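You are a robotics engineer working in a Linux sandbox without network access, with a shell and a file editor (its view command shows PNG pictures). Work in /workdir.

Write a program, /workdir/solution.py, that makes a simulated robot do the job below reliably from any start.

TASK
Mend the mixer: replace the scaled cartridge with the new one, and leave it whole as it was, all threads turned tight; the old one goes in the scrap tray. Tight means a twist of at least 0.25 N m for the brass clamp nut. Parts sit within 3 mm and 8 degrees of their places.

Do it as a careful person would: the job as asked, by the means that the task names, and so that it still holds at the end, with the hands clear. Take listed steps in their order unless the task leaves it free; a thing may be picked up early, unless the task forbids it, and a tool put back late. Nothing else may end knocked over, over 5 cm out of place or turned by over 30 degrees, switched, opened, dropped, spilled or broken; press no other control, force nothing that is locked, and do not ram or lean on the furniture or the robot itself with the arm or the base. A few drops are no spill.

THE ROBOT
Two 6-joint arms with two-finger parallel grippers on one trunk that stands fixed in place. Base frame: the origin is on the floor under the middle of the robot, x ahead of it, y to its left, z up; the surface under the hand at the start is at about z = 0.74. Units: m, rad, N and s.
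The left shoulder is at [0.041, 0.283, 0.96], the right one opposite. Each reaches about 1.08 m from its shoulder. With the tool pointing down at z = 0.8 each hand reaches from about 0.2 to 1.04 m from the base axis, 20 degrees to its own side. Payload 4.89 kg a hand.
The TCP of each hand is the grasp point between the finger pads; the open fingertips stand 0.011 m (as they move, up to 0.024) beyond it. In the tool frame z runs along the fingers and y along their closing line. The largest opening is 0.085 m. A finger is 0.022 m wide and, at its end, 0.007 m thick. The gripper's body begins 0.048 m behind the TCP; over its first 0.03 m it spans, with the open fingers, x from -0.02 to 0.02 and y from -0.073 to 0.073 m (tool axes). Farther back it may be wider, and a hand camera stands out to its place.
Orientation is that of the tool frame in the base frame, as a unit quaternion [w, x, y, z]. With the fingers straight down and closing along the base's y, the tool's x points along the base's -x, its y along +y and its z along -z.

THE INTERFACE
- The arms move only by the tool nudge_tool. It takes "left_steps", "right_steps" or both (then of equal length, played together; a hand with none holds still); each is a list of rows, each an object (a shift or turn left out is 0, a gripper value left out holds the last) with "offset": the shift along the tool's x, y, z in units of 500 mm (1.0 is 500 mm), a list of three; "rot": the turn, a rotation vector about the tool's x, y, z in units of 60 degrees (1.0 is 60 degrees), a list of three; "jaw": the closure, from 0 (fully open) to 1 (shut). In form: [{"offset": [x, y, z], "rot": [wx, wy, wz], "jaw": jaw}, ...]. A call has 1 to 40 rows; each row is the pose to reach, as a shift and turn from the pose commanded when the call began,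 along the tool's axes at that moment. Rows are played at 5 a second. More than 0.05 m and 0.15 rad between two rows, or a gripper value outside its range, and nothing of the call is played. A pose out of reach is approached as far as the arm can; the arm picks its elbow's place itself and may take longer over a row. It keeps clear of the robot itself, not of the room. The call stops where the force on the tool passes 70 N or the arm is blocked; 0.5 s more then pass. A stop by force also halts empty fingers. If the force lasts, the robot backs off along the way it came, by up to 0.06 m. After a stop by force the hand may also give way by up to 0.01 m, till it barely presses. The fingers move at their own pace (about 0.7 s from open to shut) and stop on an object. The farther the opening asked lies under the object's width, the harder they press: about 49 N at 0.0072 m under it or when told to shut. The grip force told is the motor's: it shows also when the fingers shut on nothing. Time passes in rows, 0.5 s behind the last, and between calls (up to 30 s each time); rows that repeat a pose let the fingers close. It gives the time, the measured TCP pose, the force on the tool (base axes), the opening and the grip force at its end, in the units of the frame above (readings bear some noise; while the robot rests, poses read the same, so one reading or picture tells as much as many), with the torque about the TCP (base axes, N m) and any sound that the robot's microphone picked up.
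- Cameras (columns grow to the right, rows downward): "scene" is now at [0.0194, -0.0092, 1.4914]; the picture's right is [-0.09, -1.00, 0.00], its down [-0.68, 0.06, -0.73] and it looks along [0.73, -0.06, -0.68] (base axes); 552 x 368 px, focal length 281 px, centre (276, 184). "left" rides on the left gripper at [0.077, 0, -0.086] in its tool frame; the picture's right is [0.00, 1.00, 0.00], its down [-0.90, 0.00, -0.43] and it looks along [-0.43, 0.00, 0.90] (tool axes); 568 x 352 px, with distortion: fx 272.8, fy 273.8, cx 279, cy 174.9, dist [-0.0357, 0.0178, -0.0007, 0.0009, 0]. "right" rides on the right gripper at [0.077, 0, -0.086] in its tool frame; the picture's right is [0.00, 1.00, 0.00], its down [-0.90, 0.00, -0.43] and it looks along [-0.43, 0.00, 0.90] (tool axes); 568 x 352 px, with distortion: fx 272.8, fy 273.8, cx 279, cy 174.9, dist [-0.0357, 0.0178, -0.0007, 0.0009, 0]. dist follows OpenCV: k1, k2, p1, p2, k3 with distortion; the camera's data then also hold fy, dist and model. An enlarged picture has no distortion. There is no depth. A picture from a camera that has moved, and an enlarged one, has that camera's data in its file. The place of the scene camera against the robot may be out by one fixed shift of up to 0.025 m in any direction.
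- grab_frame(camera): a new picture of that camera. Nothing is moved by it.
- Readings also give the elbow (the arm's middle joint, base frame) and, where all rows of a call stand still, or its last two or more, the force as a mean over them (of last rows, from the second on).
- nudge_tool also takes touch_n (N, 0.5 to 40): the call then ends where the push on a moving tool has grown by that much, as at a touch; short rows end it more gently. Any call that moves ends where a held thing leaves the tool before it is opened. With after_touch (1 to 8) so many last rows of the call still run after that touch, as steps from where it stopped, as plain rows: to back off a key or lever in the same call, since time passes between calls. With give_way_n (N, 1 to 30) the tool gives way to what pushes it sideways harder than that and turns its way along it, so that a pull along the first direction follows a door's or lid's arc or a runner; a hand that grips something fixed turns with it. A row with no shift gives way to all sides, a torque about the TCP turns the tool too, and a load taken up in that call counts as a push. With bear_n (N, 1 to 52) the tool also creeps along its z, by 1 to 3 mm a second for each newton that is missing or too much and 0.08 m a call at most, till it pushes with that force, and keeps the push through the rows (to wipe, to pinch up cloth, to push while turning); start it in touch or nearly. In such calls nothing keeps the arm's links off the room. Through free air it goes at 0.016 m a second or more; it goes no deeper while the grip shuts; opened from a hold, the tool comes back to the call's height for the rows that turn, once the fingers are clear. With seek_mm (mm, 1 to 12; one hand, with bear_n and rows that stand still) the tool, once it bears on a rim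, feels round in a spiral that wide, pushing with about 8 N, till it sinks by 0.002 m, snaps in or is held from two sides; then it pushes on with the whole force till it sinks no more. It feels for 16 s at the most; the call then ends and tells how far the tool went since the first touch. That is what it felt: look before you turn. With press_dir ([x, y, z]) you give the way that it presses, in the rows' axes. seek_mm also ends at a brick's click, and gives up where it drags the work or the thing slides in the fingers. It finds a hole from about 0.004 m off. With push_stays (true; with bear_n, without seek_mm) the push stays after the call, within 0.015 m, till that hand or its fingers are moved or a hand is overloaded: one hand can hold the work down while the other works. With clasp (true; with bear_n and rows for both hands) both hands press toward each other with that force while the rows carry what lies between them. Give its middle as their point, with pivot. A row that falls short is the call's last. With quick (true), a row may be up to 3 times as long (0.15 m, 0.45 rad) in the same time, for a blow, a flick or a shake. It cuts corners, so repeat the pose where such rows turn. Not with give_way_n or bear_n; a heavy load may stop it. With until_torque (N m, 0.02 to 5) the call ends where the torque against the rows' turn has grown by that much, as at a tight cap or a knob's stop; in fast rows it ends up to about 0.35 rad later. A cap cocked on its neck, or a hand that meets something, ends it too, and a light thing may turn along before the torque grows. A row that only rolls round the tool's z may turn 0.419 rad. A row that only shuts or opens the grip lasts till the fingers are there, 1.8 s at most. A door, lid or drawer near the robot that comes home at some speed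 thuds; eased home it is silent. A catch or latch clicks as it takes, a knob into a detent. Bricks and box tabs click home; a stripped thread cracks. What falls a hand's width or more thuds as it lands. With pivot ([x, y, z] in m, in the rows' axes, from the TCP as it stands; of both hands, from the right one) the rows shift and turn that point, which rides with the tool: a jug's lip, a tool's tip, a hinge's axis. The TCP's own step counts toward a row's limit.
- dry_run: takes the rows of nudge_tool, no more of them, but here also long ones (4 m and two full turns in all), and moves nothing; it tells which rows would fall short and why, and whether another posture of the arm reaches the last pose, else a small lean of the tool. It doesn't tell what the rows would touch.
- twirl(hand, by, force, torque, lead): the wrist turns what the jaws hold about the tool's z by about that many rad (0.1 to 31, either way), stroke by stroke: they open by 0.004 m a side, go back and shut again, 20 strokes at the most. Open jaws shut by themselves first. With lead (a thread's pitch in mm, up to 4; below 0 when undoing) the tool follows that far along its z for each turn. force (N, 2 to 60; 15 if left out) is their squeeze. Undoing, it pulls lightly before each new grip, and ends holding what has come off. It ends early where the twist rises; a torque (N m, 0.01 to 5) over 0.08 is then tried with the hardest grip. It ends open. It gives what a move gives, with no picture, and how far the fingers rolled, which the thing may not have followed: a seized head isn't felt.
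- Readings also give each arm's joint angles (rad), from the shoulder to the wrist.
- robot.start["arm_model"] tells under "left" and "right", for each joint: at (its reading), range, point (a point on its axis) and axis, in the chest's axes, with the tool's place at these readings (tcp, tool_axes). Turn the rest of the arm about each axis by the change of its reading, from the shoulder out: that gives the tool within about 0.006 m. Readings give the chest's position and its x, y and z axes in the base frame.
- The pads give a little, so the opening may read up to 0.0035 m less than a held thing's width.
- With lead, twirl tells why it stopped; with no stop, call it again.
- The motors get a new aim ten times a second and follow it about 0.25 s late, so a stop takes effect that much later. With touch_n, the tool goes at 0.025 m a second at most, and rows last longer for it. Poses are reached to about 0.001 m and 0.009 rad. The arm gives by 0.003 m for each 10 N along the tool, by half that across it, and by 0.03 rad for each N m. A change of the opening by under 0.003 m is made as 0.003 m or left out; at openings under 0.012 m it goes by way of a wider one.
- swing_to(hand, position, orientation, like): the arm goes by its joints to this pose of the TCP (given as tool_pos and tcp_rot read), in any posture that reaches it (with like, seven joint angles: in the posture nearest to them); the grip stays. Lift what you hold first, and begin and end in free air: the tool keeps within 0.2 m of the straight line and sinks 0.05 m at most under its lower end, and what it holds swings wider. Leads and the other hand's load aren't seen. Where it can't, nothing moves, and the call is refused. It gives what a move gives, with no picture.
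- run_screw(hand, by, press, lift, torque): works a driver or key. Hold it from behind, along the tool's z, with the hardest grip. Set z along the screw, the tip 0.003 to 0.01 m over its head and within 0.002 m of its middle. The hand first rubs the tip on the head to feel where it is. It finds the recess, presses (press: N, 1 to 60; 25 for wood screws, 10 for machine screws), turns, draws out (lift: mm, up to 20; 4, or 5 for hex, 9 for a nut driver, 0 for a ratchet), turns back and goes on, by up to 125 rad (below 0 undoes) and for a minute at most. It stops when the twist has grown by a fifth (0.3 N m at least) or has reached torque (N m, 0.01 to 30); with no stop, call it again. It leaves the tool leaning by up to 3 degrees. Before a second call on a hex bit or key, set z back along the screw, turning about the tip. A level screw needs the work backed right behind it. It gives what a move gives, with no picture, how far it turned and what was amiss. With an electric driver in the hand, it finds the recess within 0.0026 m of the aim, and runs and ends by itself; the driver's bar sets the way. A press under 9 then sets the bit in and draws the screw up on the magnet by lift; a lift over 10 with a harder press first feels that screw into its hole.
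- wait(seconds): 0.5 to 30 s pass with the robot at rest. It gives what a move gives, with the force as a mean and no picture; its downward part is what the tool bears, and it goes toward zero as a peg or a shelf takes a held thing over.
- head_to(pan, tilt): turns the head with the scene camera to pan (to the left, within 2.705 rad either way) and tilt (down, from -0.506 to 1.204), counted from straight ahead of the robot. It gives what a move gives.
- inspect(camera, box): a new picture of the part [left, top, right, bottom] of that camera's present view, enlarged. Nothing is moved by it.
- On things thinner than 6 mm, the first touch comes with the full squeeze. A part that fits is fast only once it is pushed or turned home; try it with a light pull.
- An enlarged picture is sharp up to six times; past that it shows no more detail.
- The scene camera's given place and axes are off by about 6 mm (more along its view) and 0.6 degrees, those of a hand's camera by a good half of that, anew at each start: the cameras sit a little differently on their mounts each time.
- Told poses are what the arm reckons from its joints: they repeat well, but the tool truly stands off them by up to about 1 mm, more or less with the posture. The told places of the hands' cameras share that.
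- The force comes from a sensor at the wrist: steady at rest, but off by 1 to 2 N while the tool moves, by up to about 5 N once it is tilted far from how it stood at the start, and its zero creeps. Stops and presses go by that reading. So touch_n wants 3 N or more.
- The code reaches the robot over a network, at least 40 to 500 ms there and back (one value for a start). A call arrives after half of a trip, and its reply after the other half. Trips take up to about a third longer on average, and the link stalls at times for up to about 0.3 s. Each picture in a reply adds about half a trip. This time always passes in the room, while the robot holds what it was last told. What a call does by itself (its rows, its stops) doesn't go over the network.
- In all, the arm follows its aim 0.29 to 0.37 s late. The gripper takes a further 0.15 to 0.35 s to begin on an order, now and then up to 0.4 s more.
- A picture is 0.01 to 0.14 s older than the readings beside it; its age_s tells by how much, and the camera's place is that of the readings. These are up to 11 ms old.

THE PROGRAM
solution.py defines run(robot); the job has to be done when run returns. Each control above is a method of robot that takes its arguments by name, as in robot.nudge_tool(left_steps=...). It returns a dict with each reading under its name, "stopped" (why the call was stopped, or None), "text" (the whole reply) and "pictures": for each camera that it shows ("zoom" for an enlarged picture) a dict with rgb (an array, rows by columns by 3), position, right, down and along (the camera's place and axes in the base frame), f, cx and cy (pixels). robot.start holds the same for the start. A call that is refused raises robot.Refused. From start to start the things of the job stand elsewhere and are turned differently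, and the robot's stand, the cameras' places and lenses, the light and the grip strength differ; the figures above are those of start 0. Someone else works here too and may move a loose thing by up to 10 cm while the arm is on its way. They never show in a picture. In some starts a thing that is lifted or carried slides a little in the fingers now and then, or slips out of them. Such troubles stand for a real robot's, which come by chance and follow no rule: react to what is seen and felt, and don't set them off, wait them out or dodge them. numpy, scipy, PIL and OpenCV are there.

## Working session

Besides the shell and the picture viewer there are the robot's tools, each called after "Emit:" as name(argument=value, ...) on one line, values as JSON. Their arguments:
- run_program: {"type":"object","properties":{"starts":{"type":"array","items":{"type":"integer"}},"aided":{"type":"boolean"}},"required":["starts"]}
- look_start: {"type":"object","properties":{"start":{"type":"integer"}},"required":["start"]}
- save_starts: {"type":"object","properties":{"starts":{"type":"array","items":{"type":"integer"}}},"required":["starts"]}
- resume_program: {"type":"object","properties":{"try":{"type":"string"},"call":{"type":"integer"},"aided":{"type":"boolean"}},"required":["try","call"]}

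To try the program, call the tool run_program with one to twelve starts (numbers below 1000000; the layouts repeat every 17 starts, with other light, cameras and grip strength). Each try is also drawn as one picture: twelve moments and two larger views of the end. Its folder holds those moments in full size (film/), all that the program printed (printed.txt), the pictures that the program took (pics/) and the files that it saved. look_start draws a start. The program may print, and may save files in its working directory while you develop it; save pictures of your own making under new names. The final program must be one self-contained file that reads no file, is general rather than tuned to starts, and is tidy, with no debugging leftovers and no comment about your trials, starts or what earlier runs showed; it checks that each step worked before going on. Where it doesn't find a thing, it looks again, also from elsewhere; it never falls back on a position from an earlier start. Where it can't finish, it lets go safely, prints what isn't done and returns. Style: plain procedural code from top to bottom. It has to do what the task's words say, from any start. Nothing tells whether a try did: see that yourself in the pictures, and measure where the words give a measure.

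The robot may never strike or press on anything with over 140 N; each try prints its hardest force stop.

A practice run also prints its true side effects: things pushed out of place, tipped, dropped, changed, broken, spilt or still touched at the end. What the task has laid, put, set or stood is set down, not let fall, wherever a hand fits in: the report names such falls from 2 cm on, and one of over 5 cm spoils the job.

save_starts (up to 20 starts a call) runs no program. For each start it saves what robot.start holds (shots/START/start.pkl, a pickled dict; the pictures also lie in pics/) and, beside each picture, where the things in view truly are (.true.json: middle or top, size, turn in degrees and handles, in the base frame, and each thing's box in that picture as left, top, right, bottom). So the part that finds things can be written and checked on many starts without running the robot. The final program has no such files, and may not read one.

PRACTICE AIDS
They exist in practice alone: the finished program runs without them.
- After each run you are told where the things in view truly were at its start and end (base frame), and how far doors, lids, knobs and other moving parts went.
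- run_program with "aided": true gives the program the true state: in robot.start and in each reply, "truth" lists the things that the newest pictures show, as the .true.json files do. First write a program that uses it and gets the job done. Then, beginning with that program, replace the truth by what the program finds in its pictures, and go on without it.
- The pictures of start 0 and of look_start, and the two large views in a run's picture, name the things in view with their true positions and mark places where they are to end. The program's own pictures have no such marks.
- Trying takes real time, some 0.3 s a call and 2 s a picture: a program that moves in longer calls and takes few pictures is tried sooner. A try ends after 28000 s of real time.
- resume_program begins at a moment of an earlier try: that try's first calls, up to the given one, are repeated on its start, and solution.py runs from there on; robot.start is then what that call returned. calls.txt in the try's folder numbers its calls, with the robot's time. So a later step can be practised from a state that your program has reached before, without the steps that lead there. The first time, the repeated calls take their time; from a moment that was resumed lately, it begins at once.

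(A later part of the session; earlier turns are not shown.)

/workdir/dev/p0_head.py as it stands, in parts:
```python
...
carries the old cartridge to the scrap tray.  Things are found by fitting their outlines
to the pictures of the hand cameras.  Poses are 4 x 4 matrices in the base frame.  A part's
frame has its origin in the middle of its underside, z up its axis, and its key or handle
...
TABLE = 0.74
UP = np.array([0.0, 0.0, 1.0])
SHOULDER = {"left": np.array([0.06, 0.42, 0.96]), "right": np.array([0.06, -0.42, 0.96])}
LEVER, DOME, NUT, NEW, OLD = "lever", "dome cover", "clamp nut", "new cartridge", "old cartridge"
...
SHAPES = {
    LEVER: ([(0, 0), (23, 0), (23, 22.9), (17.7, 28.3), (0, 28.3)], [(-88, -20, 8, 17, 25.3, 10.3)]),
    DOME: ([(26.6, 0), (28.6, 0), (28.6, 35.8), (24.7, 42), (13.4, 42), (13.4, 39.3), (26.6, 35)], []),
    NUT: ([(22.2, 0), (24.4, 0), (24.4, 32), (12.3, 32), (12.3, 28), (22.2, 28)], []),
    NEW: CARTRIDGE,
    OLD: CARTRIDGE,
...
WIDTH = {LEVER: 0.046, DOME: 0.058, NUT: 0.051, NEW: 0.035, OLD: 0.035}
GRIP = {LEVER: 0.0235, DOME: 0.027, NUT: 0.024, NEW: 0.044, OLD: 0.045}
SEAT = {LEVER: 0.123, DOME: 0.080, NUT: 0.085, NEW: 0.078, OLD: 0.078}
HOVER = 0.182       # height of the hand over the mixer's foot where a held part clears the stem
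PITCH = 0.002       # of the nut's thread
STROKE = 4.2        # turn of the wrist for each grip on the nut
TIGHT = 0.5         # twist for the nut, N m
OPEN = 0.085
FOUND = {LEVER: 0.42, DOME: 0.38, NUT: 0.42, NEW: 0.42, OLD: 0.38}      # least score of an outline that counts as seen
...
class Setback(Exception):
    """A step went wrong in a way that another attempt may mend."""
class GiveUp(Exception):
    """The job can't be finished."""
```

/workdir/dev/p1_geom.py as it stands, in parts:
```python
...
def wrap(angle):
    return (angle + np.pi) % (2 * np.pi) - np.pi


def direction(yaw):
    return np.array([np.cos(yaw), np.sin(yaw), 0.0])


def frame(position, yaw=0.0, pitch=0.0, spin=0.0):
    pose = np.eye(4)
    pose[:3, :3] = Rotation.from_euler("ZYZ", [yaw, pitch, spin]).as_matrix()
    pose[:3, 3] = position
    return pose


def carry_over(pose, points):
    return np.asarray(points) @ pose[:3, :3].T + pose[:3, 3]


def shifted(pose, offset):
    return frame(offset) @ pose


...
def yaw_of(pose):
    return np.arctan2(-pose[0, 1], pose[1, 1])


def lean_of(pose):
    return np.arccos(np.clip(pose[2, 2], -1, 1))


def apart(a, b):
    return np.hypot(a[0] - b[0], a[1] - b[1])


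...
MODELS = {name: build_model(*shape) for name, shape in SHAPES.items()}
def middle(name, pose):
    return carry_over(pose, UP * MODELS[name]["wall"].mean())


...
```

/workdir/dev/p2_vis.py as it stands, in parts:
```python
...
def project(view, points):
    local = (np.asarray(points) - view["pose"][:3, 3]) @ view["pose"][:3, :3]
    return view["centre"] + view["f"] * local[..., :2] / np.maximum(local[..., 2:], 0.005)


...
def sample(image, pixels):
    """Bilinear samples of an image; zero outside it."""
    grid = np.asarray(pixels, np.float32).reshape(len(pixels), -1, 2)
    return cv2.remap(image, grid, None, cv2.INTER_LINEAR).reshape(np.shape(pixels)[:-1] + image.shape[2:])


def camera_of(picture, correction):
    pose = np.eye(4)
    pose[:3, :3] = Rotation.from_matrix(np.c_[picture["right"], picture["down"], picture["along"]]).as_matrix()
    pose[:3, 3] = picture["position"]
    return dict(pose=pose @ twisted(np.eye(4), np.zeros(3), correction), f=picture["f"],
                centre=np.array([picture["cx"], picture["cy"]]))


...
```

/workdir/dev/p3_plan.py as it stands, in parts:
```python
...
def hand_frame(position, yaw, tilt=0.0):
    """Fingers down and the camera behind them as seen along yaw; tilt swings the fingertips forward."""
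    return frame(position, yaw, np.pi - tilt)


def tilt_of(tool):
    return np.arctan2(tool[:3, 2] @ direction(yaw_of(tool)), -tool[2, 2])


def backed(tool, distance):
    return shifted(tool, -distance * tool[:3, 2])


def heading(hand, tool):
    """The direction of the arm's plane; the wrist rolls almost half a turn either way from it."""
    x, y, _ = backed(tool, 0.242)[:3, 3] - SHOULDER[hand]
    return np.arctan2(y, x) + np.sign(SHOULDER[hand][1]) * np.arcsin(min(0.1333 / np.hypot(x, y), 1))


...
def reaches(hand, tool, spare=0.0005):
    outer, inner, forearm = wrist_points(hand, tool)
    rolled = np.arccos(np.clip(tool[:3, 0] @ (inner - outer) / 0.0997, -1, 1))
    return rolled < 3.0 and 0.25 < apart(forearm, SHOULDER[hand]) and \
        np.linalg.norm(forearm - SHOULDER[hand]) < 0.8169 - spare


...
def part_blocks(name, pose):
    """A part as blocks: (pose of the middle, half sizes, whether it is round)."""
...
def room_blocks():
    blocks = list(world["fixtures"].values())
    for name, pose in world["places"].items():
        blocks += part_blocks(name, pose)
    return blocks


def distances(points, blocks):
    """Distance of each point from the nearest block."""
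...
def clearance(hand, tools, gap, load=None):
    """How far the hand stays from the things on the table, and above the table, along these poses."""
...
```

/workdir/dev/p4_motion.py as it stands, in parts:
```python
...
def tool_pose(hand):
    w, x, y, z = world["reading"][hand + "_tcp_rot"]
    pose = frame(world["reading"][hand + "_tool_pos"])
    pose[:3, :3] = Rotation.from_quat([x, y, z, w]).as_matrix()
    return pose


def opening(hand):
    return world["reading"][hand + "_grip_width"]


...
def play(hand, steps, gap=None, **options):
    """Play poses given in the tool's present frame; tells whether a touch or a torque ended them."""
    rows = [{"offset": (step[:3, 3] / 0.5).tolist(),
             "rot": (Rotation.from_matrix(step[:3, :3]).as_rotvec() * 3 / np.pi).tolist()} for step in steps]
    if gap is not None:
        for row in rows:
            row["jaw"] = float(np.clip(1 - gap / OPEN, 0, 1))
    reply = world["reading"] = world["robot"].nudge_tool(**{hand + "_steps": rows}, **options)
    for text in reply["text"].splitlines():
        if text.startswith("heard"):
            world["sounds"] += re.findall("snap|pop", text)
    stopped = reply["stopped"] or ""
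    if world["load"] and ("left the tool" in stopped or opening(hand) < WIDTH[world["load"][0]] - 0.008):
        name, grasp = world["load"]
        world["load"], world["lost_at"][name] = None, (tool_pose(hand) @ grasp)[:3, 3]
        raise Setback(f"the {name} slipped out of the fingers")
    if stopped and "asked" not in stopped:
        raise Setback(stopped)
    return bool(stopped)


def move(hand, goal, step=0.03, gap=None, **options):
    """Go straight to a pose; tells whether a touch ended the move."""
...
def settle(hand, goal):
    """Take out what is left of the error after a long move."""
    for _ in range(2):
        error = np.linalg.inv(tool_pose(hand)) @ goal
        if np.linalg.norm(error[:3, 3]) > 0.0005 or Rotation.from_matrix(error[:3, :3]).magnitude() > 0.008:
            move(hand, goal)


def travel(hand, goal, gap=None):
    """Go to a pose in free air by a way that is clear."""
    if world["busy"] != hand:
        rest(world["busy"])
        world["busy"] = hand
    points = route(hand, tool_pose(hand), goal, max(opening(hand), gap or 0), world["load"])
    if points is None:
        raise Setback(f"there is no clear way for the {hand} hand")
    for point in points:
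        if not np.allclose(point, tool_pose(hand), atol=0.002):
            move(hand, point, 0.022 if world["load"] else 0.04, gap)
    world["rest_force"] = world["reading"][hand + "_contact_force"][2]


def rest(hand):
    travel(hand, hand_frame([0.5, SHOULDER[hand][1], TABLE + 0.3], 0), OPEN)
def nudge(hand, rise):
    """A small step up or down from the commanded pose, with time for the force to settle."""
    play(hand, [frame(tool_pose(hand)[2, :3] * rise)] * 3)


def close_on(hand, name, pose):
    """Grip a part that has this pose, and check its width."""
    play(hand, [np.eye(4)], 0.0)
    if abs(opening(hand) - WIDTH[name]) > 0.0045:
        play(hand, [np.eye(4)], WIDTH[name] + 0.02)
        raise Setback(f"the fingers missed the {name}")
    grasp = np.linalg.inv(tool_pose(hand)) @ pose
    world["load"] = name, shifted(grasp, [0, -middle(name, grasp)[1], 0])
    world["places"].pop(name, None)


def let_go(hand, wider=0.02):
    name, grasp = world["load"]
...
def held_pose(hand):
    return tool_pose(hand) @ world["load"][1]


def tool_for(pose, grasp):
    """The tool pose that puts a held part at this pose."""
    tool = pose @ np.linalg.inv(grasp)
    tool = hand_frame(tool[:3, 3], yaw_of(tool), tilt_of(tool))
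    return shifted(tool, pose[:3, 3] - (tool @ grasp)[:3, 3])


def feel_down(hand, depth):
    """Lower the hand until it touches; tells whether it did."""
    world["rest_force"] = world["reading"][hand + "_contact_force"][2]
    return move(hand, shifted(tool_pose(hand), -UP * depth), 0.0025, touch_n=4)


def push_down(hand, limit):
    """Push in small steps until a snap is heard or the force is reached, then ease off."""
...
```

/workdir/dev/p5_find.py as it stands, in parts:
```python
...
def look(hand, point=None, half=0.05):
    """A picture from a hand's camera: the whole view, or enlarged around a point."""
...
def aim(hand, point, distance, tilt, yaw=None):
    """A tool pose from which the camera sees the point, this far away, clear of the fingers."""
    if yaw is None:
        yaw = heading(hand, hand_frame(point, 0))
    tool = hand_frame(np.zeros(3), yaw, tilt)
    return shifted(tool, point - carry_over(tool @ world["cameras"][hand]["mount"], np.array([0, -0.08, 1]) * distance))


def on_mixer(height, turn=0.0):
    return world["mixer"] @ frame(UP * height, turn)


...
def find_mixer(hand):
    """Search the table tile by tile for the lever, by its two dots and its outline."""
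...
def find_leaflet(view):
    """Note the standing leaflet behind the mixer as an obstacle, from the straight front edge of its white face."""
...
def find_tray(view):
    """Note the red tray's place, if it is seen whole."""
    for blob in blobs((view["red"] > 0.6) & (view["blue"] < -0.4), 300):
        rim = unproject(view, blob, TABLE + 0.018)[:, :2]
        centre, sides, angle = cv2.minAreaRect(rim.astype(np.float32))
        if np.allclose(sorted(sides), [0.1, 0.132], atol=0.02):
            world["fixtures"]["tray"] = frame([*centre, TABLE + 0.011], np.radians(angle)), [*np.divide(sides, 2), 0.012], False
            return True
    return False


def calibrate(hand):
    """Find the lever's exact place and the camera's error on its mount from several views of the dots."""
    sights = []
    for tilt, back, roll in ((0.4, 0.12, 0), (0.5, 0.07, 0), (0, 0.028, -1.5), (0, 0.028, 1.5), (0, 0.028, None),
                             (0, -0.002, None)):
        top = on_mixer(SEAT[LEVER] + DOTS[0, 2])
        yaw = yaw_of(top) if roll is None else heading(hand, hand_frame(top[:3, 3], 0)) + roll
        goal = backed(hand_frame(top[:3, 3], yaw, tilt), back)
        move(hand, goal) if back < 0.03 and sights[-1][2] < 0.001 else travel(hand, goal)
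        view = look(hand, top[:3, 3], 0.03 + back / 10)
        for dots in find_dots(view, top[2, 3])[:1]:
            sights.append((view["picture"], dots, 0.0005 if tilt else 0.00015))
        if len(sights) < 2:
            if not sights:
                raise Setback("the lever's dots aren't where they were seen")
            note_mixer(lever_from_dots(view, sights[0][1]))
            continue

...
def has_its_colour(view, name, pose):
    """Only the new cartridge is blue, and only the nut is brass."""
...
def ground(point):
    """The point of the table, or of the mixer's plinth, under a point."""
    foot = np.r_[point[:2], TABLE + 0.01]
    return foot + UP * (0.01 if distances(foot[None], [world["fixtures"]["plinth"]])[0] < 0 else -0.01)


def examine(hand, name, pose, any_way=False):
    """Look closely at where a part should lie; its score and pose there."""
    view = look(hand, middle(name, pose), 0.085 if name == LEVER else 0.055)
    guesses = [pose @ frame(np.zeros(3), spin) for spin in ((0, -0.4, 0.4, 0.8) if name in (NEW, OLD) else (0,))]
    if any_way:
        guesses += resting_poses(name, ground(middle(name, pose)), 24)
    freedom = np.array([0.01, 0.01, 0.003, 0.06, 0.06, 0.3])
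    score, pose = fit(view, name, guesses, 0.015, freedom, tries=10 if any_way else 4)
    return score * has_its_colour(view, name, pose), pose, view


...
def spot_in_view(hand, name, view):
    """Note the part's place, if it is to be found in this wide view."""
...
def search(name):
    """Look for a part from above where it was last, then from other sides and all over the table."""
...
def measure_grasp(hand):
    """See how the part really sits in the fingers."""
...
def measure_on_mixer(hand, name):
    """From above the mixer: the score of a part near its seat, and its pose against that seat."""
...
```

```bash
cd /workdir/dev; python - <<'E'
s=open('p4_motion.py').read()
s=s.replace('''    reply = world["reading"] = world["robot"].nudge_tool(**{hand + "_steps": rows}, **options)
''','''    try:
        reply = world["reading"] = world["robot"].nudge_tool(**{hand + "_steps": rows}, **options)
    except world["robot"].Refused as refusal:
        raise Setback(f"a move was refused: {refusal}")
''').replace('if stopped and "asked" not in stopped:','if stopped and not (options and "asked" in stopped):')
s=s.replace('''    world["rest_force"] = world["reading"][hand + "_contact_force"][2]


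def rest''','''    if np.linalg.norm(tool_pose(hand)[:3, 3] - goal[:3, 3]) > 0.006:
        raise Setback(f"the {hand} hand didn't get to its place")


def rest''')
s+='''
def roll(hand, angle, rate=0.4, **options):
    """Turn the wrist, clockwise from above; a held nut is followed along its thread."""
    lead = PITCH / (2 * np.pi) if world["load"] else 0
    for _ in range(2):
        turns = np.linspace(0, angle / 2, int(abs(angle) / 2 / rate) + 2)[1:]
        if play(hand, [frame(UP * lead * turn, turn) for turn in turns], **options):
            return True
    return False


def hover(hand, yaw=None):
    """The upright hand over the mixer, as high as is needed and the arm reaches."""
    for extra in (0.008, 0.004, 0.002, 0):
        tool = hand_frame(on_mixer(HOVER + extra)[:3, 3], yaw_of(world["mixer"]) if yaw is None else yaw)
        if reaches(hand, tool, 0.001):
            break
    return tool

'''
open('p4_motion.py','w').write(s)
s=open('p5_find.py').read()
s=s.replace('''        goal = backed(hand_frame(top[:3, 3], yaw, tilt), back)
        move(hand, goal) if back < 0.03 and sights[-1][2] < 0.001 else travel(hand, goal)
''','''        travel(hand, backed(hand_frame(top[:3, 3], yaw, tilt), back))
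''')
s=s.replace('''            world["fixtures"]["tray"] = frame([*centre, TABLE + 0.011], np.radians(angle)), [*np.divide(sides, 2), 0.012], False
''','''            tray = world["tray"] = frame([*centre, TABLE + 0.004], np.radians(angle))
            for k in range(4):
                wall = tray @ frame(np.zeros(3), k * np.pi / 2) @ frame([sides[k % 2] / 2 - 0.004, 0, 0.007])
                world["fixtures"][f"tray wall {k}"] = wall, [0.004, sides[1 - k % 2] / 2, 0.011], False
''')
s=s.replace('''    return score * has_its_colour(view, name, pose), pose, view
''','''    if lean_of(pose) < 0.12 and abs(pose[2, 3] - TABLE) < 0.006 and hand == "right":
        standing = frame([*pose[:2, 3], TABLE], yaw_of(pose))
        score, pose = fit(view, name, [standing], 0.004, freedom * [1, 1, 0.1, 0.01, 0.01, 1])
    return score * has_its_colour(view, name, pose), pose, view


def key_in_sight(view, pose):
    """Whether the new cartridge's white key stands out from its blue body where this pose has it."""
    tint = sample(view["blue"], project(view, carry_over(pose, [[-0.019, y, 0.0148] for y in (-0.002, 0, 0.002)])))
    return np.median(tint) < 0.25
''')
open('p5_find.py','w').write(s)
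E
cat > p6_job.py <<'E'

# ---------------------------------------------------------------- loose parts

def user_of(name):
    return "left" if name == OLD else "right"


def free_spots(name):
    """Places on the table with room for a part and the hand, the handiest first."""
    spots = carry_over(world["mixer"], [[x, y, 0.01] for x in np.arange(-0.25, 0.03, 0.03) for y in np.arange(-0.45, 0.3, 0.03)])
    others = list(world["fixtures"].values())
    others += [block for other, pose in world["places"].items() if other != name for block in part_blocks(other, pose)]
    spots = spots[distances(spots, others) > 0.095]
    spots = [np.r_[spot[:2], TABLE] for spot in spots
             if reaches(user_of(name), hand_frame([*spot[:2], TABLE + 0.17], 0), 0.02)]
    return sorted(spots, key=lambda spot: apart(spot, carry_over(world["mixer"], [0, -0.15, 0])))


def plan_landing(hand, name, grasp, tilt, spots):
    """A pose in which the held part can be put on one of the spots with the hand tilted so, or None."""
    for spot in spots[:25]:
        for turn in (0, 0.8, -0.8, 1.57, -1.57, 2.3, -2.3):
            tool = hand_frame(np.zeros(3), heading(hand, hand_frame(spot, 0)) + turn, tilt)
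            lowest = carry_over(tool @ grasp, MODELS[name]["points"])[:, 2].min()
            tool = shifted(tool, spot - np.r_[middle(name, tool @ grasp)[:2], lowest])
            way = [tool, backed(tool, 0.06), shifted(tool, UP * 0.09)]
            aside, height = clearance(hand, way, WIDTH[name] + 0.02)
            if all(reaches(hand, pose, 0.004) for pose in way) and aside > 0.006 and height > -0.004 and \
                    clearance(hand, [tool], WIDTH[name], (name, grasp))[0] > 0.006:
                return tool @ grasp
    return None


def grip_choices(name, pose):
    """Ways to take a part, the best first: (hand, yaw, tilt, tilt to put it down with or None if it can be used so)."""
    axis = pose[:3, 2]
    level = abs(axis[2]) > 0.99
    yaws = yaw_of(pose) + np.arange(24) * np.pi / 12 if level else np.arctan2(axis[1], axis[0]) + np.array([0, np.pi])
    choices = []
    for hand, yaw, tilt in itertools.product(SHOULDER, yaws, (0, 0.2, 0.36, 0.52, -0.25, -0.5, -0.8, -1.05)):
        pitch = np.arctan2(axis @ direction(yaw), axis[2])
        off_key = abs(wrap(yaw - yaw_of(pose))) if name in (LEVER, NEW) and level else 0
        cost = abs(tilt) + 0.1 * abs(wrap(yaw - heading(hand, hand_frame(pose[:3, 3], 0)))) + (hand != user_of(name))
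        if name == LEVER and min(off_key, np.pi - off_key) > 0.3:
            continue
        if hand == user_of(name) and (tilt >= 0 if name == OLD else tilt == 0 and axis[2] > 0.99 and off_key < 0.3):
            choices.append((cost + off_key, hand, yaw, tilt, None))
        choices.append((10 + cost, hand, yaw, tilt, tilt + pitch))
        if abs(pitch) > 2.2:
            choices.append((20 + cost, hand, yaw, tilt, tilt + wrap(pitch + np.pi / 2)))
        choices.append((30 + cost, hand, yaw, tilt, tilt))
    return [choice[1:] for choice in sorted(choices, key=lambda choice: choice[0])
            if choice[4] is None or -1.15 < choice[4] < 0.56]


def plan_grip(name, pose, ready_ok):
    """The hand, its pose and opening for taking a part, and where to put the part first if it can't be used as it lies."""
    spots = free_spots(name)
    for hand, yaw, tilt, final_tilt in grip_choices(name, pose):
        if final_tilt is None and not ready_ok:
            continue
        upright = pose[2, 2] > 0.99
        tool = hand_frame(carry_over(pose, UP * (GRIP[name] if upright and tilt == 0 else 0.025)), yaw, tilt)
        floor = min(carry_over(pose, MODELS[name]["points"])[:, 2].min(), ground(tool[:3, 3])[2])
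        lift = max(0.0015 + floor - TABLE - clearance(hand, [tool], WIDTH[name])[1], 0)
        tool = shifted(tool, UP * lift)
        way = [backed(tool, back) for back in (0, 0.012, 0.025, 0.04)]
        if lift > 0.022 or not all(reaches(hand, step, 0.001) for step in way + [shifted(tool, UP * 0.04)]):
            continue
        for gap, margin in ((min(WIDTH[name] + 0.035, OPEN), 0.006), (WIDTH[name] + 0.012, 0.003)):
            if clearance(hand, way, gap)[0] > margin:
                if final_tilt is None:
                    return hand, tool, gap, None
                del world["places"][name]
                landing = plan_landing(hand, name, np.linalg.inv(tool) @ pose, final_tilt, spots)
                world["places"][name] = pose
                if landing is not None:
                    return hand, tool, gap, landing
                break
    raise GiveUp(f"no hand can get at the {name} where it lies")


def set_down(hand, landing):
    """Put the held part down by touch so that it has this pose, draw the hand back and see that it lies there."""
    name, grasp = world["load"]
    planned = tool_for(landing, grasp)
    travel(hand, shifted(planned, UP * 0.03))
    if measure_grasp(hand):
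        tool = tool_for(landing, world["load"][1])
        if abs(tilt_of(tool) - tilt_of(planned)) > 0.06 and reaches(hand, shifted(tool, UP * 0.03)):
            move(hand, shifted(tool, UP * 0.03))
    touched = feel_down(hand, 0.045)
    if not touched or held_pose(hand)[2, 3] > landing[2, 3] + 0.018:
        raise Setback(f"the {name} didn't come down on the table")
    let_go(hand)
    move(hand, backed(tool_pose(hand), 0.06), 0.015)
    confirm(hand, name)


def confirm(hand, name):
    """Look at a loose part again and note its place; if it isn't there, it counts as lost."""
    before = world["places"].pop(name)
    world["lost_at"][name] = before[:3, 3]
    score, pose, view = examine(hand, name, before)
    if score > FOUND[name]:
        world["places"][name] = pose
        return view
    return None


def fetch(name, ready_ok=True):
    """Find a loose part, stand it up or bring it nearer if need be, and grip it ready for use."""
    for _ in range(20):
        if name not in world["places"]:
            search(name)
        pose = world["places"][name]
        hand, tool, gap, landing = plan_grip(name, pose, ready_ok)
        travel(hand, backed(tool, 0.06 if reaches(hand, backed(tool, 0.06)) else 0.04), gap)
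        view = confirm(hand, name)
        if view is None:
            continue
        seen = world["places"][name]
        if name == NEW and landing is None and not key_in_sight(view, seen):
            world["places"][name] = seen @ frame(np.zeros(3), np.pi / 2)
            continue
        offset = middle(name, seen) - middle(name, pose)
        turned = abs(wrap(yaw_of(seen) - yaw_of(pose))) if name in (LEVER, NEW) and landing is None else 0
        if np.linalg.norm(offset) > 0.004 or seen[:3, 2] @ pose[:3, 2] < 0.994 or turned > 0.12:
            continue
        if move(hand, shifted(tool, offset * [1, 1, 0]), 0.005, touch_n=7):
            raise Setback(f"the fingers met something on their way to the {name}")
        if name in (DOME, NUT) and landing is None:
            seen = frame(seen[:3, 3], yaw_of(tool))
        close_on(hand, name, seen)
        if landing is None:
            return
        set_down(hand, landing)
        ready_ok = True
    raise GiveUp(f"the {name} couldn't be taken up")


def put_aside(hand):
    """Stand the held part on a free spot of the table."""
    name, grasp = world["load"]
    pitch = np.arctan2(-grasp[0, 2], -grasp[2, 2])
    for tilt in (np.clip(pitch, -1.05, 0.52), 0):
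        landing = plan_landing(hand, name, grasp, tilt, free_spots(name))
        if landing is not None:
            return set_down(hand, landing)
    raise GiveUp(f"there is no room for the {name} on the table")


# ---------------------------------------------------------------- stripping the mixer

def is_on_mixer(name):
    return name in world["places"] and apart(middle(name, world["places"][name]), world["mixer"][:3, 3]) < 0.015


def look_on_mixer(name):
    """Note a part that is on the mixer; gives how far it stands above its seat, or None if it isn't there."""
    hand = "right"
    travel(hand, hover(hand), OPEN)
    score, offset = measure_on_mixer(hand, name)
    if score < FOUND[name]:
        return None
    world["places"][name] = on_mixer(SEAT[name]) @ offset
    return offset[2, 3] + max(lean_of(offset) - 0.05, 0) * WIDTH[name]


def grip_on_mixer(hand, name, yaw, tilt):
    pose = frame(on_mixer(max(world["places"][name][2, 3] - world["mixer"][2, 3], SEAT[name]))[:3, 3], yaw_of(world["mixer"]))
    tool = hand_frame(carry_over(pose, UP * GRIP[name]), yaw, tilt)
    if np.linalg.norm(tool_pose(hand)[:3, 3] - tool[:3, 3]) > 0.01:
        travel(hand, backed(tool, 0.03), min(WIDTH[name] + 0.03, OPEN))
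    if move(hand, tool, 0.005, touch_n=7):
        raise Setback(f"the fingers met something on their way to the {name}")
    settle(hand, tool)
    close_on(hand, name, frame(pose[:3, 3], yaw) if name in (DOME, NUT) else pose)


def pull_off(hand, name):
    start = tool_pose(hand)[2, 3]
    for _ in range(9):
        nudge(hand, 0.003)
        if tool_pose(hand)[2, 3] > start + (0.012 if name in (OLD, NEW) else 0.004):
            return
    raise Setback(f"the {name} doesn't come off")


def unscrew(hand):
    """Undo the gripped nut stroke by stroke until a light pull lifts it."""
    for _ in range(12):
        roll(hand, -STROKE)
        start = tool_pose(hand)[2, 3]
        nudge(hand, 0.004)
        if tool_pose(hand)[2, 3] > start + 0.0025:
            return
        nudge(hand, -0.004)
        let_go(hand, 0.015)
        roll(hand, STROKE)
        close_on(hand, NUT, frame(world["places"][NUT][:3, 3], yaw_of(tool_pose(hand))))
    raise Setback("the clamp nut doesn't come off")


def take_off(hand, name):
    """Free a part from the mixer and lift it clear."""
    facing = heading(hand, hover(hand))
    if name == NUT:
        grip_on_mixer(hand, name, facing - STROKE / 2, 0)
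        unscrew(hand)
    else:
        grip_on_mixer(hand, name, *((facing, 0.3) if name == OLD else (yaw_of(world["mixer"]), 0)))
        pull_off(hand, name)
    rise = 0.025 if name == OLD else hover(hand)[2, 3] - tool_pose(hand)[2, 3]
    move(hand, shifted(tool_pose(hand), UP * rise), 0.008)


def strip(name):
    hand = "right"
    if not world["load"] and not is_on_mixer(name):
        search(name)
    elif not world["load"]:
        take_off(hand, name)
    if world["load"]:
        put_aside(hand)
    if name not in world["places"]:
        search(name)


def locate_tray(hand):
    """Look at the tray from above; if it isn't seen whole there, from other places."""
    near = world["tray"][:3, 3] if "tray" in world else carry_over(world["mixer"], [0, 0.25, 0])
    for back, height, aside in ((0.05, 0.2, 0), (0.1, 0.28, 0), (0.1, 0.3, 0.15), (0.1, 0.3, -0.15), (0.25, 0.32, 0)):
        facing = heading(hand, hand_frame(near, 0))
        tool = hand_frame(near - direction(facing) * back + [0, aside, height], facing, 0.3)
        if reaches(hand, tool, 0.005) and clearance(hand, [tool], opening(hand), world["load"])[0] > 0.02:
            travel(hand, tool)
            if find_tray(look(hand)):
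                return
    raise GiveUp("the scrap tray isn't to be seen")


def scrap_old_cartridge():
    hand = "left"
    if not world["load"]:
        take_off(hand, OLD) if is_on_mixer(OLD) else fetch(OLD)
    tilt = tilt_of(tool_pose(hand))
    locate_tray(hand)
    for tilt in (np.clip(np.arctan2(-world["load"][1][0, 2], -world["load"][1][2, 2]), -2, 2), ):
        pass
    landing = plan_landing(hand, OLD, world["load"][1], world["scrap_tilt"], [world["tray"][:3, 3]])
    if landing is None:
        raise Setback("the old cartridge can't be put in the tray as it is held")
    set_down(hand, landing)
    if OLD not in world["places"]:
        search(OLD)
    locate_tray(hand)
    if apart(middle(OLD, world["places"][OLD]), world["tray"][:3, 3]) > 0.035:
        raise Setback("the old cartridge isn't in the tray")


# ---------------------------------------------------------------- building it up

def offer(hand, name):
    """Line the held part up over its seat and lower it until it touches; gives its height above the seat."""
    travel(hand, tool_for(on_mixer(hover(hand)[2, 3] - world["mixer"][2, 3] - GRIP[name]), frame([0, 0, GRIP[name]], 0, np.pi)))
    seen = measure_grasp(hand)
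    grasp = world["load"][1]
    x, y, turn = DITHER[world["offers"][name] % len(DITHER)]
    world["offers"][name] += 1
    start = tool_for(on_mixer(ENTRY[name] + 0.006) @ frame([x, y, 0], turn), grasp)
    if not seen or abs(tilt_of(start)) > 0.2 or abs(grasp[2, 3] - GRIP[name]) > 0.007 or not reaches(hand, start):
        put_aside(hand)
        raise Setback(f"the {name} sat badly in the fingers")
    move(hand, start, 0.01)
    settle(hand, start)
    if not feel_down(hand, ENTRY[name] - SEAT[name] + 0.012):
        raise Setback(f"the {name} met nothing at its seat")
    return held_pose(hand)[2, 3] - on_mixer(SEAT[name])[2, 3]


def press_from_above(hand, name):
    """Press on a part's top with the fingertips until it is home."""
    travel(hand, hover(hand), OPEN)
    play(hand, [np.eye(4)], {LEVER: 0.012, DOME: 0.03, NEW: 0.012}[name])
    top = on_mixer(SEAT[name] + min(MODELS[name]["height"], 0.042))[2, 3]
    if feel_down(hand, tool_pose(hand)[2, 3] - top - 0.016):
        push_down(hand, 48)
    move(hand, hover(hand), 0.005)


def is_home(name):
    """Seen at its seat, and, where it snaps on, last heard doing so."""
    above = look_on_mixer(name)
    if above is None:
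        world["lost_at"][name] = world["places"].pop(name)[:3, 3]
        raise Setback(f"the {name} isn't on the mixer")
    return above < 0.0025 and (name in (NEW, NUT) or world["sounds"][-1:] == ["snap"])


def push_on(name):
    """Fit the new cartridge, the dome or the lever."""
    hand = "right"
    if not world["load"]:
        fetch(name)
    if offer(hand, name) > PLAY[name]:
        raise Setback(f"the {name} caught on an edge")
    world["sounds"].clear()
    push_down(hand, 18)
    if name == NEW and held_pose(hand)[2, 3] > on_mixer(SEAT[name] + 0.006)[2, 3]:
        raise Setback("the new cartridge's key isn't in the notch")
    let_go(hand)
    move(hand, hand_frame(hover(hand)[:3, 3], yaw_of(tool_pose(hand))), 0.01)
    for _ in range(3):
        if is_home(name):
            return
        press_from_above(hand, name)
    if look_on_mixer(name) > 0.001:
        take_off(hand, name)
        raise Setback(f"the {name} didn't go home")


def screw_on_nut():
    hand = "right"
    if not world["load"]:
        fetch(NUT)
    if offer(hand, NUT) > PLAY[NUT]:
        raise Setback("the clamp nut caught on an edge")
    let_go(hand, 0.015)
    facing = heading(hand, hover(hand))
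    move(hand, hand_frame(on_mixer(tool_pose(hand)[2, 3] - world["mixer"][2, 3])[:3, 3], facing + STROKE / 2))
    grip_on_mixer(hand, NUT, facing + STROKE / 2, 0)
    feel_down(hand, 0.005)
    for _ in range(12):
        if roll(hand, STROKE, 0.2, until_torque=0.25):
            break
        let_go(hand, 0.015)
        roll(hand, -STROKE)
        close_on(hand, NUT, frame(world["places"][NUT][:3, 3], yaw_of(tool_pose(hand))))
    twist = 0.0
    for _ in range(12):
        if twist < TIGHT and held_pose(hand)[2, 3] < on_mixer(SEAT[NUT] + 0.003)[2, 3]:
            play(hand, [frame(np.zeros(3), 0.04)] * 4)
            twist = world["reading"][hand + "_torque"][2]
    let_go(hand)
    move(hand, hand_frame(hover(hand)[:3, 3], yaw_of(tool_pose(hand))), 0.01)
    if not is_home(NUT) or twist < TIGHT:
        take_off(hand, NUT)
        raise Setback("the clamp nut didn't come tight on its seat")


# ---------------------------------------------------------------- the job

def survey():
    hand = "right"
    find_mixer(hand)
    travel(hand, aim(hand, on_mixer(0)[:3, 3], 0.45, 0.3, yaw_of(world["mixer"])))
    view = look(hand)
    find_leaflet(view)
    find_tray(view)
    if NEW not in world["places"]:
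        spot_in_view(hand, NEW, view)
    calibrate(hand)
    if NEW not in world["places"]:
        search(NEW)


def back_off():
    """After a setback: take the strain off, lift the hand clear, and see whether a lost part stayed on the mixer."""
    hand = world["busy"]
    tool = tool_pose(hand)
    at_mixer = apart(tool[:3, 3], world["mixer"][:3, 3]) < 0.06 if "mixer" in world else False
    clear = shifted(tool, UP * np.clip((hover(hand)[2, 3] if at_mixer else TABLE + 0.1) - tool[2, 3], 0, 0.1))
    move(hand, clear, 0.008)
    for name, point in list(world["lost_at"].items()):
        if not world["load"] and name not in world["places"] and apart(point, world["mixer"][:3, 3]) < 0.06:
            look_on_mixer(name)


def persist(step, *arguments):
    for attempt in range(8):
        try:
            if attempt:
                back_off()
            return step(*arguments)
        except Setback as trouble:
            print("Trying again:", trouble)
    raise GiveUp("it went wrong too often")


def leave():
    """Put down whatever is held and take both hands clear."""
    if world["load"]:
        persist(put_aside, world["busy"])
    persist(rest, world["busy"])


def run(robot):
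    world.clear()
    world.update(robot=robot, reading=robot.start, cameras={}, fixtures={}, places={}, lost_at={}, sounds=[],
                 offers=dict.fromkeys(SHAPES, 0), load=None, busy="right", rest_force=0.0, scrap_tilt=0.3)
    for hand in SHOULDER:
        picture = robot.start["pictures"][hand]
        height, width = picture["rgb"].shape[:2]
        lens = camera_of(picture, np.zeros(6))
        world["cameras"][hand] = dict(
            lens=lens, mount=np.linalg.inv(tool_pose(hand)) @ lens["pose"], size=np.array([width, height]),
            grey=np.median(picture["rgb"][:height // 2, width // 4:-width // 4], (0, 1)), correction=np.zeros(6))

    steps = [("find the mixer", survey),
             ("take off the lever", strip, LEVER),
             ("take off the dome cover", strip, DOME),
             ("undo the clamp nut", strip, NUT),
             ("put the old cartridge in the scrap tray", scrap_old_cartridge),
             ("fit the new cartridge", push_on, NEW),
             ("tighten the clamp nut", screw_on_nut),
             ("fit the dome cover", push_on, DOME),
             ("fit the lever", push_on, LEVER)]
    try:
        while steps:
            persist(*steps[0][1:])
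            print("Done:", steps.pop(0)[0])
    except GiveUp as reason:
        print(f"Stopped, as {reason}. Not done: " + "; ".join(step[0] for step in steps))
    try:
        leave()
    except GiveUp as reason:
        print(f"The hands aren't clear, as {reason}")
E
python - <<'E'
s=open('/workdir/dev/p6_job.py').read()
s=s.replace('''    if not world["load"]:
        take_off(hand, OLD) if is_on_mixer(OLD) else fetch(OLD)
    tilt = tilt_of(tool_pose(hand))
    locate_tray(hand)
    for tilt in (np.clip(np.arctan2(-world["load"][1][0, 2], -world["load"][1][2, 2]), -2, 2), ):
        pass
    landing = plan_landing(hand, OLD, world["load"][1], world["scrap_tilt"], [world["tray"][:3, 3]])
''','''    if is_on_mixer(OLD):
        take_off(hand, OLD)
    elif not world["load"]:
        fetch(OLD)
    locate_tray(hand)
    landing = plan_landing(hand, OLD, world["load"][1], world["grip_tilt"], [world["tray"][:3, 3]])
''').replace(", scrap_tilt=0.3","")
s=s.replace('''    pitch = np.arctan2(-grasp[0, 2], -grasp[2, 2])
    for tilt in (np.clip(pitch, -1.05, 0.52), 0):
''','''    for tilt in (np.clip(tilt_of(tool_for(np.eye(4), grasp)), -1.05, 0.52), world["grip_tilt"]):
''').replace('''    for tilt in (np.clip(tilt_of(tool_for(np.eye(4), grasp)), -1.05, 0.52), world["grip_tilt"]):
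''','''    upright = np.arctan2(-grasp[0, 2], -grasp[2, 2])
    for tilt in (upright if -1.15 < upright < 0.56 else world["grip_tilt"], world["grip_tilt"]):
''')
s=s.replace("def plan_grip(name, pose, ready_ok):","def plan_grip(name, pose):").replace('''        if final_tilt is None and not ready_ok:
            continue
''','').replace("def fetch(name, ready_ok=True):","def fetch(name):").replace("plan_grip(name, pose, ready_ok)","plan_grip(name, pose)").replace("        ready_ok = True\n","")
open('/workdir/dev/p6_job.py','w').write(s)
s=open('/workdir/dev/p4_motion.py').read()
s=s.replace('''    world["places"].pop(name, None)


def let_go''','''    world["grip_tilt"] = tilt_of(tool_pose(hand))
    world["places"].pop(name, None)


def let_go''')
open('/workdir/dev/p4_motion.py','w').write(s)
s=open('/workdir/dev/p0_head.py').read()
s=s.replace("HOVER = 0.182",'''# Height at which a part's underside begins to meet the mixer, and how far above its seat it may stop when it goes on well.
ENTRY = {LEVER: 0.144, DOME: 0.118, NUT: 0.114, NEW: 0.094}
PLAY = {LEVER: 0.012, DOME: 0.012, NUT: 0.013, NEW: 0.0145}
# Shifts and turns with which a part is offered to its seat, one after the other.
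DITHER = [(0, 0, 0), (0, 0, 0), (0.001, 0, 0.04), (-0.001, 0, -0.04), (0, 0.001, -0.04), (0, -0.001, 0.04)]
HOVER = 0.182''')
open('/workdir/dev/p0_head.py','w').write(s)
E
cat > dbg.py <<'E'

# ================= development hooks (not part of the final program)
import pickle, time, traceback, sys
np.set_printoptions(precision=4, suppress=True, linewidth=200)
_D = dict(data=[], truth={}, n=0, calls=0)
_NAMES = {'tap lever': LEVER, 'dome cover': DOME, 'brass clamp nut': NUT, 'new cartridge': NEW, 'scaled cartridge': OLD}
def _stack():
    f = sys._getframe(2); out = []
    while f and f.f_code.co_name not in ('persist', 'run'):
        if not f.f_code.co_name.startswith(('_', '<')): out.append(f.f_code.co_name)
        f = f.f_back
    return '<'.join(out[:4])
class _Proxy:
    def __init__(s, r): s.r = r; s.start = r.start; s.Refused = r.Refused
    def nudge_tool(s, **k):
        r = s.r.nudge_tool(**k); h = 'left' if 'left_steps' in k else 'right'; _D['calls'] += 1
        old = world['reading']; world['reading'] = r; T = tool_pose(h); world['reading'] = old
        ex = [l for l in r['text'].split('\n') if not l.startswith(('t:', 'left_', 'right_', 'chest', 'head pan', 'right joints', 'left joints', 'truth', 'stopped'))]
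        print(f"#{_D['calls']} [{r['t']:.0f}] {_stack()[5:]} {h[0]} {T[:3,3]} y{np.degrees(yaw_of(T)):.1f} t{np.degrees(tilt_of(T)):.1f} F{r[h+'_contact_force']} Tz{r[h+'_torque'][2]} w{r[h+'_grip_width']} {(r['stopped'] or '').split('hand):')[-1].split(';')[0][:70]} {' | '.join(ex)[:200]}")
        return r
    def inspect(s, **k):
        r = s.r.inspect(**k); h = k['camera']; _D['calls'] += 1
        for o in r.get('truth', []):
            if o['name'] in _NAMES and 'centre' in o: _D['truth'][_NAMES[o['name']]] = o
        pic = dict(r['pictures']['zoom']); pic['jpg'] = cv2.imencode('.jpg', pic.pop('rgb'), [1, 96])[1]
        c = world['cameras'][h]
        _D['data'].append(dict(tag=_stack()[5:], call=_D['calls'], hand=h, pic=pic, truth=r.get('truth'), tool=tool_pose(h), w=opening(h), grey=c['grey'], fix=c['correction'].copy(), fits=[],
            world={k: pickle.loads(pickle.dumps(world.get(k))) for k in ('mixer', 'places', 'fixtures', 'load')}))
        return r
_fit = fit
def fit(view, name, guesses, *a, **k):
    s, T = _fit(view, name, guesses, *a, **k); o = _D['truth'].get(name)
    _D['data'][-1]['fits'].append((name, s, T))
    print(f"     fit#{len(_D['data'])-1} {_stack()} {name} s={s:.2f} p={T[:3,3]} yaw={np.degrees(yaw_of(T)):.1f} lean={np.degrees(lean_of(T)):.1f}", f"TRUE {o['centre']} z0={o['foot_top_z'][0]} yaw={np.degrees(wrap(np.radians(o['yaw']+90))):.0f} tilt={o['tilt']}" if o else '')
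    return s, T
_offer = offer
def offer(hand, name):
    r = _offer(hand, name); g = world['load'][1]; print(f"     OFFER {name} above={r*1e3:.1f} grasp={g[:3,3]*1e3} tilt={np.degrees(np.arctan2(-g[0,2],-g[2,2])):.1f} spin={np.degrees(np.arctan2(g[1,0],g[1,1])):.1f}"); return r
_lom = look_on_mixer
def look_on_mixer(name):
    r = _lom(name); print(f"     ONMIXER {name} {r if r is None else round(r*1e3,2)} {world['sounds']}"); return r
_cal = calibrate
def calibrate(hand):
    _cal(hand); print('     CAL', world['cameras'][hand]['correction'], world['mixer'][:3, 3], np.degrees(yaw_of(world['mixer'])), {k: v[0][:3, 3] for k, v in world['fixtures'].items() if k == 'leaflet'}, world.get('tray', np.eye(4))[:3, 3])
_run = run
def run(robot):
    try: _run(_Proxy(robot))
    except Exception: print('CRASH', traceback.format_exc())
    pickle.dump(_D['data'], open('data.pkl', 'wb'))
    print('END' + ' ' * 2500)
E
cat > mk.sh <<'E'
#!/bin/bash
cd /workdir/dev; cat p0_head.py p1_geom.py p2_vis.py p3_plan.py p4_motion.py p5_find.py p6_job.py "$@" > /workdir/solution.py; python -m py_compile /workdir/solution.py && wc -l /workdir/solution.py
E
./mk.sh dbg.py; python -m pyflakes ../solution.py 2>&1 | head
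```

```text
1292 /workdir/solution.py
python3.13: No module named pyflakes
```

Emit:
run_program(starts=[1,13], aided=true)

```text
start 1: the program ran to its end; ended at 570 s after 348 calls; force stops 0; side effects: none; picture: runs/017_start1/film.png
truly, at the start (base frame, m): new cartridge middle [0.765, -0.23, 0.773], turned 76.0 degrees; dome cover middle [0.7, -0.04, 0.841], turned -90.0 degrees; tap lever middle [0.668, -0.04, 0.881], turned -90.0 degrees; scrap tray top [0.76, 0.235, 0.744], turned -73.0 degrees; scrap tray middle [0.76, 0.235, 0.751], turned -73.0 degrees
truly, at the end (base frame, m): new cartridge middle [0.699, -0.04, 0.851], turned -90.0 degrees; dome cover middle [0.7, -0.04, 0.841], turned -90.0 degrees; tap lever middle [0.668, -0.041, 0.881], turned -88.0 degrees; scaled cartridge middle [0.757, 0.235, 0.777], turned -68.0 degrees; scrap tray top [0.76, 0.235, 0.744], turned -73.0 degrees; scrap tray middle [0.76, 0.235, 0.751], turned -73.0 degrees

start 13: the program ran to its end; ended at 583 s after 360 calls; force stops 0; side effects: none; picture: runs/017_start13/film.png
truly, at the start (base frame, m): new cartridge middle [0.985, -0.091, 0.773], turned 158.0 degrees; dome cover middle [0.85, -0.09, 0.841], turned -90.0 degrees; tap lever middle [0.818, -0.09, 0.881], turned -90.0 degrees; scrap tray top [0.879, 0.154, 0.744], turned -124.0 degrees
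truly, at the end (base frame, m): new cartridge middle [0.849, -0.09, 0.851], turned -90.0 degrees; dome cover middle [0.85, -0.09, 0.841], turned -84.0 degrees; tap lever middle [0.818, -0.091, 0.881], turned -89.0 degrees; scaled cartridge middle [0.88, 0.15, 0.777], turned -75.0 degrees; scrap tray top [0.879, 0.154, 0.744], turned -124.0 degrees
```

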